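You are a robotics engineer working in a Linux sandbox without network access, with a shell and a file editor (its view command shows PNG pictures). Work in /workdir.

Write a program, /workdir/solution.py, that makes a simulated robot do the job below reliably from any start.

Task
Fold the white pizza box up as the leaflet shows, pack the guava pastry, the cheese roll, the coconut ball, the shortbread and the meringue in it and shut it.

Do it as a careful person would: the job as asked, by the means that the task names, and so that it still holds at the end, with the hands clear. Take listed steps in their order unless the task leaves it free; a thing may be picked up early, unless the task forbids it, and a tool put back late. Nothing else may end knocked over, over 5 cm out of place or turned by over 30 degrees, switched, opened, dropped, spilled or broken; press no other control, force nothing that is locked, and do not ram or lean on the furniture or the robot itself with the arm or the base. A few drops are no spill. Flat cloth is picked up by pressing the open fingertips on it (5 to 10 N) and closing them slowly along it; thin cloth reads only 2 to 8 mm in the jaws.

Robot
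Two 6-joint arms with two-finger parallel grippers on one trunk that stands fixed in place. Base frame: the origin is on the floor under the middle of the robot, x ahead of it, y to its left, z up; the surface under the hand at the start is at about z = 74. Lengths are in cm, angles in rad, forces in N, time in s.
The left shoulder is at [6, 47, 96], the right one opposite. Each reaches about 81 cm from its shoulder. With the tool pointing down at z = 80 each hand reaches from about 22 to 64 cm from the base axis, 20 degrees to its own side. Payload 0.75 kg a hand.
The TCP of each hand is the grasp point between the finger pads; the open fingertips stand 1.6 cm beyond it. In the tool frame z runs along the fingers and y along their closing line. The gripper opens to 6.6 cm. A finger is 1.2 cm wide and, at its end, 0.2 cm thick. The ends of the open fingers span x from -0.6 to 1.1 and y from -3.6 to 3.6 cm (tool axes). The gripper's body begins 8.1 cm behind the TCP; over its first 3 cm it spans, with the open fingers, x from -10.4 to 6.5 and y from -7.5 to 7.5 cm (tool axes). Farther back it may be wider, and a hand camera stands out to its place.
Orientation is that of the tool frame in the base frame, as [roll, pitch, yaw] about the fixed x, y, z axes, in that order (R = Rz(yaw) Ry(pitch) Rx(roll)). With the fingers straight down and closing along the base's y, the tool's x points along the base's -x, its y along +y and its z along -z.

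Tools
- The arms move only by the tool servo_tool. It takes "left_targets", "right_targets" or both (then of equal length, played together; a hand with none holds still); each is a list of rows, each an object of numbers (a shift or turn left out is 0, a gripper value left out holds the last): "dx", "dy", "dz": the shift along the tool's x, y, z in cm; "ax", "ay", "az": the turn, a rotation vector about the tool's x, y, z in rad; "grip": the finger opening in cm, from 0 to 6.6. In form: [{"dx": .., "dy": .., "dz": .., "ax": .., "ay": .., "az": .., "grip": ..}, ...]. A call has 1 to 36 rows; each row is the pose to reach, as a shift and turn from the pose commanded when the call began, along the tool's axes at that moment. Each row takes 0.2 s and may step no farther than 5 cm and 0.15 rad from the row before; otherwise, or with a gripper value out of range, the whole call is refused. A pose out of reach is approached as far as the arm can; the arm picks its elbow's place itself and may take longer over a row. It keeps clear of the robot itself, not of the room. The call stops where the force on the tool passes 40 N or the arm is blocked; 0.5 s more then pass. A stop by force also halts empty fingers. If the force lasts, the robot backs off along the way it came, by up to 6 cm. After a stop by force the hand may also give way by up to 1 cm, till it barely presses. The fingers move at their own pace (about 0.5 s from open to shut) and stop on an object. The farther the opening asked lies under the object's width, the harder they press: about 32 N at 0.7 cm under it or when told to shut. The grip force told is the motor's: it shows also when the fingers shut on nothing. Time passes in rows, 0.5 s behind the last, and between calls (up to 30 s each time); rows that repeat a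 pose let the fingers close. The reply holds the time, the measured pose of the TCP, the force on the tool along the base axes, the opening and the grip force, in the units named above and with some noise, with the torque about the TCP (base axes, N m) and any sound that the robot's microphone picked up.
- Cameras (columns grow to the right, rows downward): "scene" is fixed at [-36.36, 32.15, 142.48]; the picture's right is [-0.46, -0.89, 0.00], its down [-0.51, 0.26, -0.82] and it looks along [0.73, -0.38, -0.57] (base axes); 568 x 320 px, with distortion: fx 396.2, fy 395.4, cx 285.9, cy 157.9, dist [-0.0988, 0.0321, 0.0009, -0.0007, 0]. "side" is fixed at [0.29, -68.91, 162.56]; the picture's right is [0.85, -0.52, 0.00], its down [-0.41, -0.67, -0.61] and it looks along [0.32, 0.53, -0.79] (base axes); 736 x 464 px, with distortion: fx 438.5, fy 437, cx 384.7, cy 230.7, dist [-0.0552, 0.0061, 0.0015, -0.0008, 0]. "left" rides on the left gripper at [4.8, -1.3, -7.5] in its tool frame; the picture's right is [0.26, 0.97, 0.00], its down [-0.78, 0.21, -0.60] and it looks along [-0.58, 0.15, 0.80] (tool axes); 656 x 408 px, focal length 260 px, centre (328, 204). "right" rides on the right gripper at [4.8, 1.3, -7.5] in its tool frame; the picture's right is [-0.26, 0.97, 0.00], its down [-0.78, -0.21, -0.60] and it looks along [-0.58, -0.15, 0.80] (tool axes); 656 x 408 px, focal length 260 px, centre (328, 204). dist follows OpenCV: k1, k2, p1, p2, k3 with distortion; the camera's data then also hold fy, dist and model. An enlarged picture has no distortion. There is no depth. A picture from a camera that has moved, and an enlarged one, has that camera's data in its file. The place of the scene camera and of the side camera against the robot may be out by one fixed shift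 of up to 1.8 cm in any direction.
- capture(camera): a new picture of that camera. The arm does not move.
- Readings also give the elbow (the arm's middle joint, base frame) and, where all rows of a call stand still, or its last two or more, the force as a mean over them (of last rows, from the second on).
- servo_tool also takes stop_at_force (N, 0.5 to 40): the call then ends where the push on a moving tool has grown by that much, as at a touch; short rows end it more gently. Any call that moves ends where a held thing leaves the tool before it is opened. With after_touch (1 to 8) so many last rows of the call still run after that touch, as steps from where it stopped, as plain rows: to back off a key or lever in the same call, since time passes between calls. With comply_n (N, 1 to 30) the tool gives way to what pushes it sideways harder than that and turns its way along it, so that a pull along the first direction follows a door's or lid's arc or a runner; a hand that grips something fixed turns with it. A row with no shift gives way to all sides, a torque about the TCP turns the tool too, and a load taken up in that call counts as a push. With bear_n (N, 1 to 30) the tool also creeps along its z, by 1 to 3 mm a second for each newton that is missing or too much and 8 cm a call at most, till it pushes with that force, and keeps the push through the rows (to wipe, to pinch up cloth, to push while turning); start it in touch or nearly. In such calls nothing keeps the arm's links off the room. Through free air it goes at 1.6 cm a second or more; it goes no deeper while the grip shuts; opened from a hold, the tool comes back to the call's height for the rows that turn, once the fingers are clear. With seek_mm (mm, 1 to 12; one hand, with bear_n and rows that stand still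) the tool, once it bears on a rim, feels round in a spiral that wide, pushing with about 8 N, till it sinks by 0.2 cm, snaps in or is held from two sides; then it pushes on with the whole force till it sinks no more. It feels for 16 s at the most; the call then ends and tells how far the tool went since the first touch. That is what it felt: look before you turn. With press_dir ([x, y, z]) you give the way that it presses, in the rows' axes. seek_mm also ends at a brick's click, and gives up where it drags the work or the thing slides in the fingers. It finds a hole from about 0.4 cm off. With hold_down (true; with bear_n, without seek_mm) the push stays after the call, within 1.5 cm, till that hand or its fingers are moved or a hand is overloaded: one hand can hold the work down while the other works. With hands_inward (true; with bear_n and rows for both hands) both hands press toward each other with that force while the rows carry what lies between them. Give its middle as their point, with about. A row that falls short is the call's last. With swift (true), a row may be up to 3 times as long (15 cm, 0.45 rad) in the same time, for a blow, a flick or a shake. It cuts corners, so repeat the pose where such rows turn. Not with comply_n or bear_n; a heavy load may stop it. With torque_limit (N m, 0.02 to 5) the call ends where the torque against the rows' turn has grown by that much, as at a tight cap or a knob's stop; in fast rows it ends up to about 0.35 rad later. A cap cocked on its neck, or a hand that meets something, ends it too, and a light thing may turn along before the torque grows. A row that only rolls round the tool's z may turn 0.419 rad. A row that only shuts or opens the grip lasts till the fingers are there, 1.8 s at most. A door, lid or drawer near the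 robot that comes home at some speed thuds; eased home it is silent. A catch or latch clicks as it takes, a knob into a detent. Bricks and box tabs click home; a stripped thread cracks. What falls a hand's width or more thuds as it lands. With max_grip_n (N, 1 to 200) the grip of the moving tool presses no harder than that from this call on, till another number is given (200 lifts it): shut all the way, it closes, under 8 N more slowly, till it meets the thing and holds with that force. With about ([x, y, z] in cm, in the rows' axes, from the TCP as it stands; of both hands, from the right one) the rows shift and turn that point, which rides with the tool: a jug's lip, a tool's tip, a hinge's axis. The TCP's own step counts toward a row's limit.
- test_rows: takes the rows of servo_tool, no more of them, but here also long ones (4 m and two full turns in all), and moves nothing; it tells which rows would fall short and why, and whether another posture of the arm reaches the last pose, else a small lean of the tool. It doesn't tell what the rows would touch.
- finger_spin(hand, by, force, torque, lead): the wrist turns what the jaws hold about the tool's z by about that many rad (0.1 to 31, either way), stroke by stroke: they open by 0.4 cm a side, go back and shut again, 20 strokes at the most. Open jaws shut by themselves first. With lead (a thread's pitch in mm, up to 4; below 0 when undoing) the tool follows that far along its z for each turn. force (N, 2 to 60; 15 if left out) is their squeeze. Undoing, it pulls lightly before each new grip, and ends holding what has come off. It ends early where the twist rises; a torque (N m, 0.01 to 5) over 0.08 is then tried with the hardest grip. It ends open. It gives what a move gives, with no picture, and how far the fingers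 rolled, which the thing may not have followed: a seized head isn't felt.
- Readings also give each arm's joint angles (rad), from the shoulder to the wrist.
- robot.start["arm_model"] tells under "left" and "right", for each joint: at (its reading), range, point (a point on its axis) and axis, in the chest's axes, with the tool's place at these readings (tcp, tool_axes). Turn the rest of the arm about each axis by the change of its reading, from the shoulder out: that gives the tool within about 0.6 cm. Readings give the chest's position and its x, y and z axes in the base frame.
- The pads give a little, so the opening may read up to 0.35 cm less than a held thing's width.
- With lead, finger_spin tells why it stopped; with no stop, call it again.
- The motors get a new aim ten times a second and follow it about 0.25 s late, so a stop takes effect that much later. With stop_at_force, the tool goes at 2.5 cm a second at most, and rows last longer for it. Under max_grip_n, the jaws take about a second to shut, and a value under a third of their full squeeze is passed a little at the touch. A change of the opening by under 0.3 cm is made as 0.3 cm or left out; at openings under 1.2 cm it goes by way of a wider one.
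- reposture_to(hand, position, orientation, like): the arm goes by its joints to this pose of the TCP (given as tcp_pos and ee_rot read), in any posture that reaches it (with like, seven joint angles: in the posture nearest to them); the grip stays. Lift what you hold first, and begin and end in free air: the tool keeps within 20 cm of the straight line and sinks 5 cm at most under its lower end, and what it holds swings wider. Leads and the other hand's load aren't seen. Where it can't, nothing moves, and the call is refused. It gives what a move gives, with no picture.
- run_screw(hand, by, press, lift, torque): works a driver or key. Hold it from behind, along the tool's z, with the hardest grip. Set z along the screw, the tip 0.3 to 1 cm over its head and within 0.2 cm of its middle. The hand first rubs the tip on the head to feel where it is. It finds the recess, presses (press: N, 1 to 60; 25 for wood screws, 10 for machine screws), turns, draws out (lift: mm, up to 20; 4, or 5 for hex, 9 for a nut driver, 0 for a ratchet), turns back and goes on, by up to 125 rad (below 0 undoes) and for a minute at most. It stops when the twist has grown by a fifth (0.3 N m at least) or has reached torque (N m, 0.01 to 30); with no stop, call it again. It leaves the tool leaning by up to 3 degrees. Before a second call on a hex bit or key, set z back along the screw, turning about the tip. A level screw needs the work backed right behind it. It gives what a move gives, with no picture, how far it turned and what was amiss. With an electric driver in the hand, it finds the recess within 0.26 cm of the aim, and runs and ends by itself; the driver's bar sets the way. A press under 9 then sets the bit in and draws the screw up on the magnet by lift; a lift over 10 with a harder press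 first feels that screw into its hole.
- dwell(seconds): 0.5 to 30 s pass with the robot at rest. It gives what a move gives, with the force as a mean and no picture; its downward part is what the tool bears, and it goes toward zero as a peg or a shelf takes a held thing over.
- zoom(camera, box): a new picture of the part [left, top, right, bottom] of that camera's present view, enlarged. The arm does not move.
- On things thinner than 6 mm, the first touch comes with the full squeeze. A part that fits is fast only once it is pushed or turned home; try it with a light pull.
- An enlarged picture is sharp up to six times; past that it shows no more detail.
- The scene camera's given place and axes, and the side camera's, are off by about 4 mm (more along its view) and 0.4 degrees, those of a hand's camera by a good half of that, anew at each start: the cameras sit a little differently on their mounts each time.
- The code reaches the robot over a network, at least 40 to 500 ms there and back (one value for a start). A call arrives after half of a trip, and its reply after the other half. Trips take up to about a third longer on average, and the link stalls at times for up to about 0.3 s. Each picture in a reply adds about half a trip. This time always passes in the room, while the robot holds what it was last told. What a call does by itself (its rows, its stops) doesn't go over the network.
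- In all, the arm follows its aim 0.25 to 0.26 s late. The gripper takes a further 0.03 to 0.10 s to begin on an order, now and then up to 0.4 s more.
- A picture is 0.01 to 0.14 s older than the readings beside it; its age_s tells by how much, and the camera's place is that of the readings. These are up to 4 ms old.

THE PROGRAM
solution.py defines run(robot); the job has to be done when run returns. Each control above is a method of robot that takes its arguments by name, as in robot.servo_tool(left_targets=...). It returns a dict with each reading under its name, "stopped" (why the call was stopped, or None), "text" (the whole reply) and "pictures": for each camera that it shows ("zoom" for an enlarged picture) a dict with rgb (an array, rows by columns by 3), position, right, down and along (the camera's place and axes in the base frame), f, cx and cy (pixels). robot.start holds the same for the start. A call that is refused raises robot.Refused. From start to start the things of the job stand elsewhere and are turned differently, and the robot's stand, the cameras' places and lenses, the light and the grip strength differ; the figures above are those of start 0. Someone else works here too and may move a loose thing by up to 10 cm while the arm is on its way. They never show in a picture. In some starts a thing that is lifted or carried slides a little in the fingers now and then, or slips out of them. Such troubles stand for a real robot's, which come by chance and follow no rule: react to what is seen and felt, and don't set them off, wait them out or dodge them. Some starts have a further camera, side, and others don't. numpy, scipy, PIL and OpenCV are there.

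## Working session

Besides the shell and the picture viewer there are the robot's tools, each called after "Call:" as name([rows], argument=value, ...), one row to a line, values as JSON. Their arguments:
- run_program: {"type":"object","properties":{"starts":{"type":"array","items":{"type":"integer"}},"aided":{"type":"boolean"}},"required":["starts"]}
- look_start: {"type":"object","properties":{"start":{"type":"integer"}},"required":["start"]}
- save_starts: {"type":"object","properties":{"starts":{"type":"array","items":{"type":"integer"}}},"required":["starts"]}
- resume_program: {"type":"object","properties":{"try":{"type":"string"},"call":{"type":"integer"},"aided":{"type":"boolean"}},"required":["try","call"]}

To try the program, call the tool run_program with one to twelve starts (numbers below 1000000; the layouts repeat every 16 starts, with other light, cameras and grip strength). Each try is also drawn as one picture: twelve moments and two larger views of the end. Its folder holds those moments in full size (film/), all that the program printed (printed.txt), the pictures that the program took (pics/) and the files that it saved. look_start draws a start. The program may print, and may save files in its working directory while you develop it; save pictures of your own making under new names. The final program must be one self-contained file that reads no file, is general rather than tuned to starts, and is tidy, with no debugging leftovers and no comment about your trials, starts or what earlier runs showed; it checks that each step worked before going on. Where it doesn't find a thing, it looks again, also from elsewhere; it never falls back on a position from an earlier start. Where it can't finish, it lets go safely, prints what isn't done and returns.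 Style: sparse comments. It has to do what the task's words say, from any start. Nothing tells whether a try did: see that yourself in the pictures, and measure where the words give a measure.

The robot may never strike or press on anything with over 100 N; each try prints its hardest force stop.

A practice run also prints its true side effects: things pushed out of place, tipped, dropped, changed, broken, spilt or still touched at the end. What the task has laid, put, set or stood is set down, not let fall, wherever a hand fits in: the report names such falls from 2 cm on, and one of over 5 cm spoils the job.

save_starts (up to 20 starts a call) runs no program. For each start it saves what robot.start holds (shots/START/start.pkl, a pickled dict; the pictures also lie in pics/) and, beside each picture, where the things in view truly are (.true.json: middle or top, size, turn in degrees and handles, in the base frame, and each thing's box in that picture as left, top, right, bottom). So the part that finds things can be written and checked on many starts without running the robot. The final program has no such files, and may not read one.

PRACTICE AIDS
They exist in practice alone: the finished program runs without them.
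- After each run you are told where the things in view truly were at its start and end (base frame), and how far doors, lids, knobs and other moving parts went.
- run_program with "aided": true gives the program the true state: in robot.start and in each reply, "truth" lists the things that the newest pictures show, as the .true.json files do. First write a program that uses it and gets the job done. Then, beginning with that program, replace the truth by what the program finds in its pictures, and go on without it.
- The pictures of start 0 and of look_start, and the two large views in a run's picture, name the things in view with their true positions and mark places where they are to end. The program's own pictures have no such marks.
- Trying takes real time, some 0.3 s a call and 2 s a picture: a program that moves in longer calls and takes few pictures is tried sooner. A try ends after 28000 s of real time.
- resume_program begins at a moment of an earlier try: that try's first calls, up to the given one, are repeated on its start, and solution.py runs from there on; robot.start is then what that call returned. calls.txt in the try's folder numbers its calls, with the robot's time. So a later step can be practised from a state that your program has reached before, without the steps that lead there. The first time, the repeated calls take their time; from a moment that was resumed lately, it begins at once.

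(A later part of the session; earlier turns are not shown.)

View /workdir/v.png

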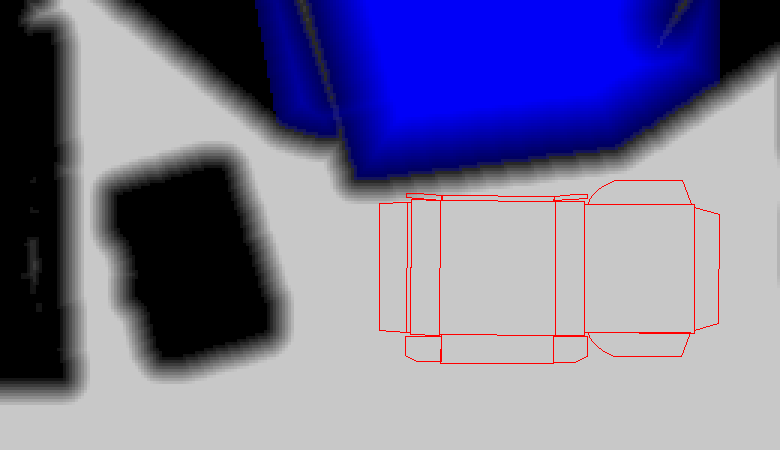

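```bash
cd /workdir; ls; wc -l dev/*.py; cat solution.py; cat dev/job.py
```

```text
all_scene.png
bak
dev
ed.py
exp
lay.png
lg.py
lg.sh
mont.py
pics
rl.py
runs
shots
solution.py
start0
v.png
    20 dev/an1.py
    38 dev/an2.py
    19 dev/an3.py
     9 dev/an4.py
   124 dev/arm.py
    29 dev/base0.py
   130 dev/dbg.py
    42 dev/fingerfit.py
    37 dev/fit0.py
   238 dev/fold.py
   339 dev/hands.py
    63 dev/job.py
    20 dev/lay.py
   153 dev/lid.py
   195 dev/model.py
   281 dev/pack.py
   136 dev/paint.py
    69 dev/pastry.py
   322 dev/rig.py
   206 dev/roll.py
    46 dev/scene.py
    16 dev/sheet.py
   145 dev/sim.py
    26 dev/tracing.py
    29 dev/util.py
  2732 total
import sys; sys.path[:0]=['/workdir/dev','/workdir/exp']
from tracing import *
from job import *
def run(robot):
    g=traced(Job)(Counted(robot))
    guard(lambda: log('LEFT',g.work()))
from pack import *


class Job(Packer):
    def fold_sides(self):
        for name in ('side+', 'side-'):
            self.crease(name, 78)

    def fold_ears(self):
        for name in ('fear+', 'bear+', 'bear-', 'fear-'):
            self.tuck_ear(name)

    def fold_front(self):
        self.crease('top', 73)
        if self.folds['inner'] > self.folds['top']:
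            self.crease('top', 80)
        self.crease('front', 33)

    def fold_lid(self):
        for name in ('wing-', 'wing+', 'flap'):
            self.crease(name, 83)
        for name in ('bear+', 'bear-'):
            self.press_ear(name)

    def retreat(self):
        """Put down what is held, and bring both hands up and away from the box."""
        if self.load:
            self.put_back()
        for side in ('left', 'right'):
            if self.arms[side].pose()[2, 3] < TABLE + 9:
                self.back_off(side, 7, WIDE if side == 'right' else None)
            self.park(side)

    def work(self):
        """Do the steps in turn, each again after a fresh look if it fails. Gives what is not done."""
        steps = [('finding the box', self.survey), ('folding the sides up', self.fold_sides),
                 ('folding the ears in', self.fold_ears), ('raising the front wall', self.fold_front),
                 ('rolling the front wall in', self.roll_in), ('creasing the wings and the flap', self.fold_lid),
                 ('raising the lid', self.raise_lid), ('packing the pastries', self.pack), ('shutting the lid', self.shut_lid)]
        troubles = (Unfinished, OutOfReach, self.robot.Refused)
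        failures = 0
        while steps and failures < 3:
            try:
                if failures:
                    self.retreat()
                    self.overview()
                steps[0][1]()
                self.note('DONE ' + steps[0][0])
                steps, failures = steps[1:], 0
            except troubles as trouble:
                print(f'{steps[0][0]}: {trouble}')
                self.note(f'TROUBLE {steps[0][0]}: {trouble!r}')
                failures += 1
        try:
            self.retreat()
        except troubles as trouble:
            print(f'clearing the hands: {trouble}')
        return [name for name, _ in steps]


def run(robot):
    left = Job(robot).work()
    print('Not done: ' + ', '.join(left) if left else 'The box is folded, packed and shut.')
```

```bash
cd /workdir/dev; cat model.py arm.py
```

```text
import copy
import numpy as np
import cv2
from scipy.spatial.transform import Rotation as Rot

THICK = 0.28
UP = np.array([0.0, 0.0, 1.0])


def rv(v):
    return Rot.from_rotvec(v).as_matrix()


def rvec(R):
    return Rot.from_matrix(R).as_rotvec()


def frame(R=np.eye(3), p=(0, 0, 0)):
    T = np.eye(4)
    T[:3, :3], T[:3, 3] = R, p
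    return T


def apply(T, P):
    return np.asarray(P, float) @ T[:3, :3].T + T[:3, 3]


def both(half):
    return half + [(-x, y) for x, y in half[::-1]]


def make_panels():
    """name: (parent, point on the crease, way the panel lies from it, flat outline)"""
    p = {
        'base': (None, (0, 0), (0, 1), both([(11.15, -9.65), (11.15, 9.65)])),
        'front': ('base', (0, 9.65), (0, 1), both([(11.25, 9.65), (11.25, 14.45)])),
        'top': ('front', (0, 14.45), (0, 1), both([(10.87, 14.45), (10.85, 15.14)])),
        'inner': ('top', (0, 15.14), (0, 1), both([(10.85, 15.14), (10.55, 19.72)])),
        'back': ('base', (0, -9.65), (0, -1), both([(11.15, -14.45), (11.15, -9.65)])),
        'lid': ('back', (0, -14.45), (0, -1), both([(10.7, -32.78), (10.7, -14.45)])),
        'flap': ('lid', (0, -32.78), (0, -1), both([(9.03, -36.9), (10.22, -32.78)])),
    }
    wing = [(10.7, -32.22), (14.7, -30.7), (14.7, -19.55), (13.95, -18.0), (13.1, -16.75),
            (12.25, -15.85), (11.45, -15.3), (10.7, -15.12)]
    front_ear = [(11.45, 9.32), (15.73, 9.32), (15.73, 13.27), (14.7, 15.3), (11.45, 15.3)]
    back_ear = [(11.45, -14.95), (14.75, -14.95), (15.73, -12.95), (15.73, -9.32), (11.45, -9.32)]
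    side = [(11.15, -9.38), (15.95, -9.38), (15.95, 9.38), (11.15, 9.38)]
    for s, n in ((1, '+'), (-1, '-')):
        def put(poly):
            return [(s * x, y) for x, y in poly[::s]]
        p['side' + n] = ('base', (s * 11.15, 0), (s, 0), put(side))
        p['fear' + n] = ('side' + n, (s * 13.6, 9.32), (0, 1), put(front_ear))
        p['bear' + n] = ('side' + n, (s * 13.6, -9.32), (0, -1), put(back_ear))
        p['wing' + n] = ('lid', (s * 10.65, -23.6), (s, 0), put(wing))
    return p


PANELS = make_panels()
SLOTS = [[(s * x, y) for x, y in [(4.34, 8.75), (4.34, 9.2), (7.96, 9.2), (7.96, 8.75)][::s]]
         for s in (1, -1)]
TWISTS = {name: np.array([[0, 0, -u, 0], [0, 0, -v, 0], [u, v, 0, -u * x - v * y], [0, 0, 0, 0]])
          for name, (_, (x, y), (u, v), _) in PANELS.items()}


def family(name):
    """A panel and all that hang on it."""
    return [name] + [n for child, v in PANELS.items() if v[0] == name for n in family(child)]


def panel_frames(folds):
    """Where each panel's flat coordinates lie in the box frame, for folds in degrees."""
    F = {'base': frame(p=(0, 0, THICK / 2))}
    for name, (parent, *_) in PANELS.items():
        if parent:
            a, K = np.radians(folds.get(name, 0.0)), TWISTS[name]
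            F[name] = F[parent] @ (np.eye(4) + np.sin(a) * K + (1 - np.cos(a)) * K @ K)
    return F


def make_prisms():
    out = {}
    for name, (_, _, _, poly) in PANELS.items():
        a = np.array(poly)
        d = np.roll(a, -1, 0) - a
        n = np.c_[d[:, 1], -d[:, 0], 0 * d[:, 0]] / np.linalg.norm(d, axis=1)[:, None]
        out[name] = (np.vstack([UP, -UP, n]), np.r_[THICK / 2, THICK / 2, (n[:, :2] * a).sum(1)])
    return out


PRISMS = make_prisms()


def cast(F, eye, rays):
    """Depth, panel number and face normal where each ray meets the box."""
    depth = np.full(len(rays), np.inf)
    which = np.full(len(rays), -1)
    face = np.zeros(len(rays), int)
    normal = np.zeros((len(rays), 3))
    for k, (name, (n, d)) in enumerate(PRISMS.items()):
        n = n @ F[name][:3, :3].T
        gap = d + n @ (F[name][:3, 3] - eye)
        rate = rays @ n.T
        t = gap / np.where(abs(rate) < 1e-9, 1e-9, rate)
        entry = np.where(rate < 0, t, -np.inf)
        near, far = entry.max(1), np.where(rate >= 0, t, np.inf).min(1)
        hit = (near < far) & (near > 0) & (near < depth)
        depth[hit], which[hit], face[hit] = near[hit], k, entry.argmax(1)[hit]
        normal[hit] = n[face[hit]]
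    return depth, which, face, normal


def make_samples(step=0.45):
    names, pts, outs, slot = [], [], [], []
    polys = [(n, v[3], False) for n, v in PANELS.items()] + [('base', s, True) for s in SLOTS]
    for name, poly, is_slot in polys:
        a = np.array(poly)
        for p, q in zip(a, np.roll(a, -1, 0)):
            length = np.linalg.norm(q - p)
            n = max(1, int(length / step))
            for u in (np.arange(n) + 0.5) / n:
                names.append(name)
                pts.append([*(p + u * (q - p)), 0])
                outs.append([(q - p)[1] / length, -(q - p)[0] / length, 0])
                slot.append(is_slot)
    index = np.array([list(PANELS).index(n) for n in names])
    return index, np.array(pts), np.array(outs), np.array(slot)


S_PANEL, S_POINT, S_OUT, S_SLOT = make_samples()


class View:
    """A picture with its camera; pose is the camera's frame (right, down, along)."""

    def __init__(self, pic):
        self.rgb = np.asarray(pic['rgb'])
        self.h, self.w = self.rgb.shape[:2]
        self.K = np.array([[pic['f'], 0, pic['cx'] - 0.5],
                           [0, pic.get('fy', pic['f']), pic['cy'] - 0.5], [0, 0, 1.0]])
        self.dist = np.array(pic['dist'] if pic.get('dist') is not None else np.zeros(5), float)
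        axes = np.c_[pic['right'], pic['down'], pic['along']]
        self.pose = frame(Rot.from_matrix(axes).as_matrix(), pic['position'])

    def project(self, pose, P):
        Q = (np.asarray(P, float) - pose[:3, 3]) @ pose[:3, :3]
        z = np.maximum(Q[..., 2], 1e-3)
        x, y = Q[..., 0] / z, Q[..., 1] / z
        k1, k2, p1, p2, k3 = self.dist
        r = np.minimum(x * x + y * y, 2.0)
        g = 1 + r * (k1 + r * (k2 + r * k3))
        x, y = x * g + 2 * p1 * x * y + p2 * (r + 2 * x * x), y * g + p1 * (r + 2 * y * y) + 2 * p2 * x * y
        return np.stack([self.K[0, 2] + self.K[0, 0] * x, self.K[1, 2] + self.K[1, 1] * y], -1)

    def rays(self, pose, uv):
        xy = cv2.undistortPoints(np.asarray(uv, float).reshape(-1, 1, 2), self.K, self.dist)[:, 0]
        d = np.c_[xy, np.ones(len(xy))] @ pose[:3, :3].T
        return d / np.linalg.norm(d, axis=1)[:, None]

    def inside(self, uv, margin=2):
        return ((uv[..., 0] >= margin) & (uv[..., 0] < self.w - 1 - margin)
                & (uv[..., 1] >= margin) & (uv[..., 1] < self.h - 1 - margin))


def place_samples(F, index, local):
    M = np.array([F[n] for n in PANELS])[index]
    return np.einsum('nij,nj->ni', M[:, :3, :3], local) + M[:, :3, 3]


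def visible_edges(view, pose, folds):
    """Edge points of the faces that the camera sees: panel, flat place, pixel, normal, kind."""
    F = panel_frames(folds)
    eye = pose[:3, 3]
    facing = np.array([np.sign((eye - F[n][:3, 3]) @ F[n][:3, 2]) for n in PANELS])
    local = S_POINT + np.outer(facing[S_PANEL], UP) * THICK / 2
    P = place_samples(F, S_PANEL, local)
    uv = view.project(pose, P)
    along = view.project(pose, place_samples(F, S_PANEL, local + 0.05 * np.cross(UP, S_OUT))) - uv
    out = view.project(pose, place_samples(F, S_PANEL, local + 0.05 * S_OUT)) - uv
    n = np.c_[along[:, 1], -along[:, 0]] / (np.linalg.norm(along, axis=1)[:, None] + 1e-9)
    n *= np.sign((n * out).sum(1))[:, None]
    keep = np.flatnonzero(view.inside(uv) & ((P - eye) @ pose[:3, 2] > 2))
    if not len(keep):
        return S_PANEL[keep], local[keep], uv[keep], n[keep], keep
    _, which, face, normal = cast(F, eye, view.rays(pose, uv[keep] - 1.2 * n[keep]))
    d1, _, face1, normal1 = cast(F, eye, view.rays(pose, uv[keep] + 1.2 * n[keep]))
    d2, _, _, _ = cast(F, eye, view.rays(pose, uv[keep] + (2 + view.K[0, 0] * THICK / np.linalg.norm(P[keep] - eye, axis=1))[:, None] * n[keep]))
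    own = (which == S_PANEL[keep]) & (face < 2)
    behind = d1 - np.linalg.norm(P[keep] - eye, axis=1)
    free = np.isinf(d1) | ((face1 >= 2) & np.isinf(d2)) | S_SLOT[keep]
    step = (behind > 1.0) | (face1 >= 2)
    bend = (normal * normal1).sum(1) < 0.8
    kind = np.where(free, 0, np.where(step, 1, np.where(bend, 2, -1)))
    ok = own & (kind >= 0)
    keep = keep[ok]
    return S_PANEL[keep], local[keep], uv[keep], n[keep], kind[ok]
from model import *

TABLE = 74.0
TIP = np.array([0.3, 0.0, 1.6])
DOWN = np.diag([-1.0, 1.0, -1.0])
JOINTS = [0, 1, 3, 4, 5, 6]
STIFFNESS = 100 * np.array([74.0, 230, 222, 47, 170, 10])
MOUNT = {'left': frame(rv([-0.543, -0.418, 1.264]), [4.76, -1.258, -7.504]),
         'right': frame(rv([-0.448, -0.582, 1.760]), [4.775, 1.262, -7.464])}


def inv(T):
    return frame(T[:3, :3].T, -T[:3, :3].T @ T[:3, 3])


def gap(A, B):
    """Shift and turn that take pose A to pose B, in the outer frame's axes."""
    return np.r_[B[:3, 3] - A[:3, 3], rvec(B[:3, :3] @ A[:3, :3].T)]


def nudge(T, d):
    return frame(rv(d[3:]) @ T[:3, :3], T[:3, 3] + d[:3])


class Arm:
    """Kinematics of one arm. Poses are those of the point between the fingertips."""

    def __init__(self, side, start):
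        m = start['arm_model'][side]
        chest = frame(np.array(start['chest axes']).T, start['chest position'])
        self.side = side
        self.at = np.array(m['at'])[JOINTS]
        self.range = np.array(m['range'])[JOINTS]
        self.point = apply(chest, np.array(m['point'])[JOINTS])
        self.axis = np.array(m['axis'])[JOINTS] @ chest[:3, :3].T
        self.axis /= np.linalg.norm(self.axis, axis=1)[:, None]
        self.cross = [np.cross(np.eye(3), a) for a in self.axis]
        self.home = chest @ frame(Rot.from_matrix(np.array(m['tool_axes']).T).as_matrix(), m['tcp'])
        self.cal = np.zeros(15)
        self.band = np.radians([0.2, 0.55, 0.5, 0.25, 0.2, 0.35])
        self.bias = np.zeros(6)
        self.doubt = np.tile(np.diag(np.radians([0.4, 0.15]) ** 2), (6, 1, 1))
        self.read(start)
        self.settle()
        self.grip = self.opening

    def settle(self):
        """Take the reading as the command, as the robot does after a stop."""
        self.aim, self.sent = self.q.copy(), self.chain(self.q)[0]
        self.way, self.push, self.led = np.zeros(6), np.zeros(6), np.zeros(6)
        self.doubt[:, 0, 0] += np.radians(0.4) ** 2

    def lead(self, q, push):
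        """How far the joints' commands must lie ahead for a force and torque at the tips."""
        if not push.any():
            return np.zeros(6)
        T, J, _ = self.chain(q)
        return J.T @ np.r_[push[:3], push[3:] + np.cross(T[:3, :3] @ TIP, push[:3])] / STIFFNESS

    def chain(self, q):
        R, p = np.eye(3), np.zeros(3)
        axes, points = np.zeros((6, 3)), np.zeros((6, 3))
        for i, a in enumerate(q - self.at):
            axes[i], points[i] = R @ self.axis[i], R @ self.point[i] + p
            K = self.cross[i]
            R = R @ (np.eye(3) + np.sin(a) * K + (1 - np.cos(a)) * K @ K)
            p = points[i] - R @ self.point[i]
        T = frame(R, p) @ self.home
        return T, np.vstack([np.cross(axes, T[:3, 3] - points).T, axes.T]), points

    def invert(self, T, q, steps=12):
        for _ in range(steps):
            now, J, _ = self.chain(q)
            e = gap(now, T) * [1, 1, 1, 20, 20, 20]
            if e @ e < 1e-5:
                break
            J = J * np.array([1, 1, 1, 20, 20, 20])[:, None]
            step = np.linalg.solve(J.T @ J + 0.05 * np.eye(6), J.T @ e)
            q = q + step / max(1.0, abs(step).max() / 0.4)
        return q, np.linalg.norm(e)

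    def read(self, reply):
        s = self.side
        T = frame(Rot.from_euler('xyz', reply[s + '_ee_rot']).as_matrix(), reply[s + '_tcp_pos'])
        joints = np.array(reply[s + '_joint angles'])[JOINTS]
        self.q = (joints + self.invert(T, joints)[0]) / 2
        self.opening = reply[s + '_opening']
        self.force = np.array(reply[s + '_wrist_force'])

    def tool(self, q, cal=None):
        cal = self.cal if cal is None else cal
        return frame(p=cal[12:]) @ self.chain(q + cal[:6])[0]

    def camera(self, cal, q):
        return self.tool(q, cal) @ nudge(MOUNT[self.side], np.r_[cal[6:9], cal[9:12]])

    def pose(self, q=None):
        return self.tool(self.q if q is None else q) @ frame(p=TIP)

    def solve(self, T, q, steps=12):
        q, miss = self.invert(frame(p=-self.cal[12:]) @ T @ frame(p=-TIP), q + self.cal[:6], steps)
        return q - self.cal[:6], miss

    def allows(self, q):
        return bool((q > self.range[:, 0] + 0.04).all() and (q < self.range[:, 1] - 0.04).all() and q[2] > 0.36 and q[4] > 0.17)

    def slack(self, T):
        """About how far the wrist would lie within the arm's length."""
        return 61.5 - np.linalg.norm(T[:3, 3] - 21.6 * T[:3, 2] - self.point[1])

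    def spans(self, T):
        return self.slack(T) > 0

    def posture(self, T):
        """Joint angles for a pose with the elbow up and the wrist not flipped, or None."""
        if not self.spans(T):
            return None
        wrist = T[:3, 3] - 21.6 * T[:3, 2] - self.point[1]
        swing = np.arctan2(wrist[1], wrist[0]) * np.sign(self.axis[0][2])
        q = np.array([swing, 0.3, 1.3, 0.0, 1.5, 0.0])
        q[5] = rvec(self.pose(q)[:3, :3].T @ T[:3, :3])[2]
        q, miss = self.solve(T, q, 40)
        q[5] = (q[5] + np.pi) % (2 * np.pi) - np.pi
        return q if miss < 0.1 and self.allows(q) else None
```

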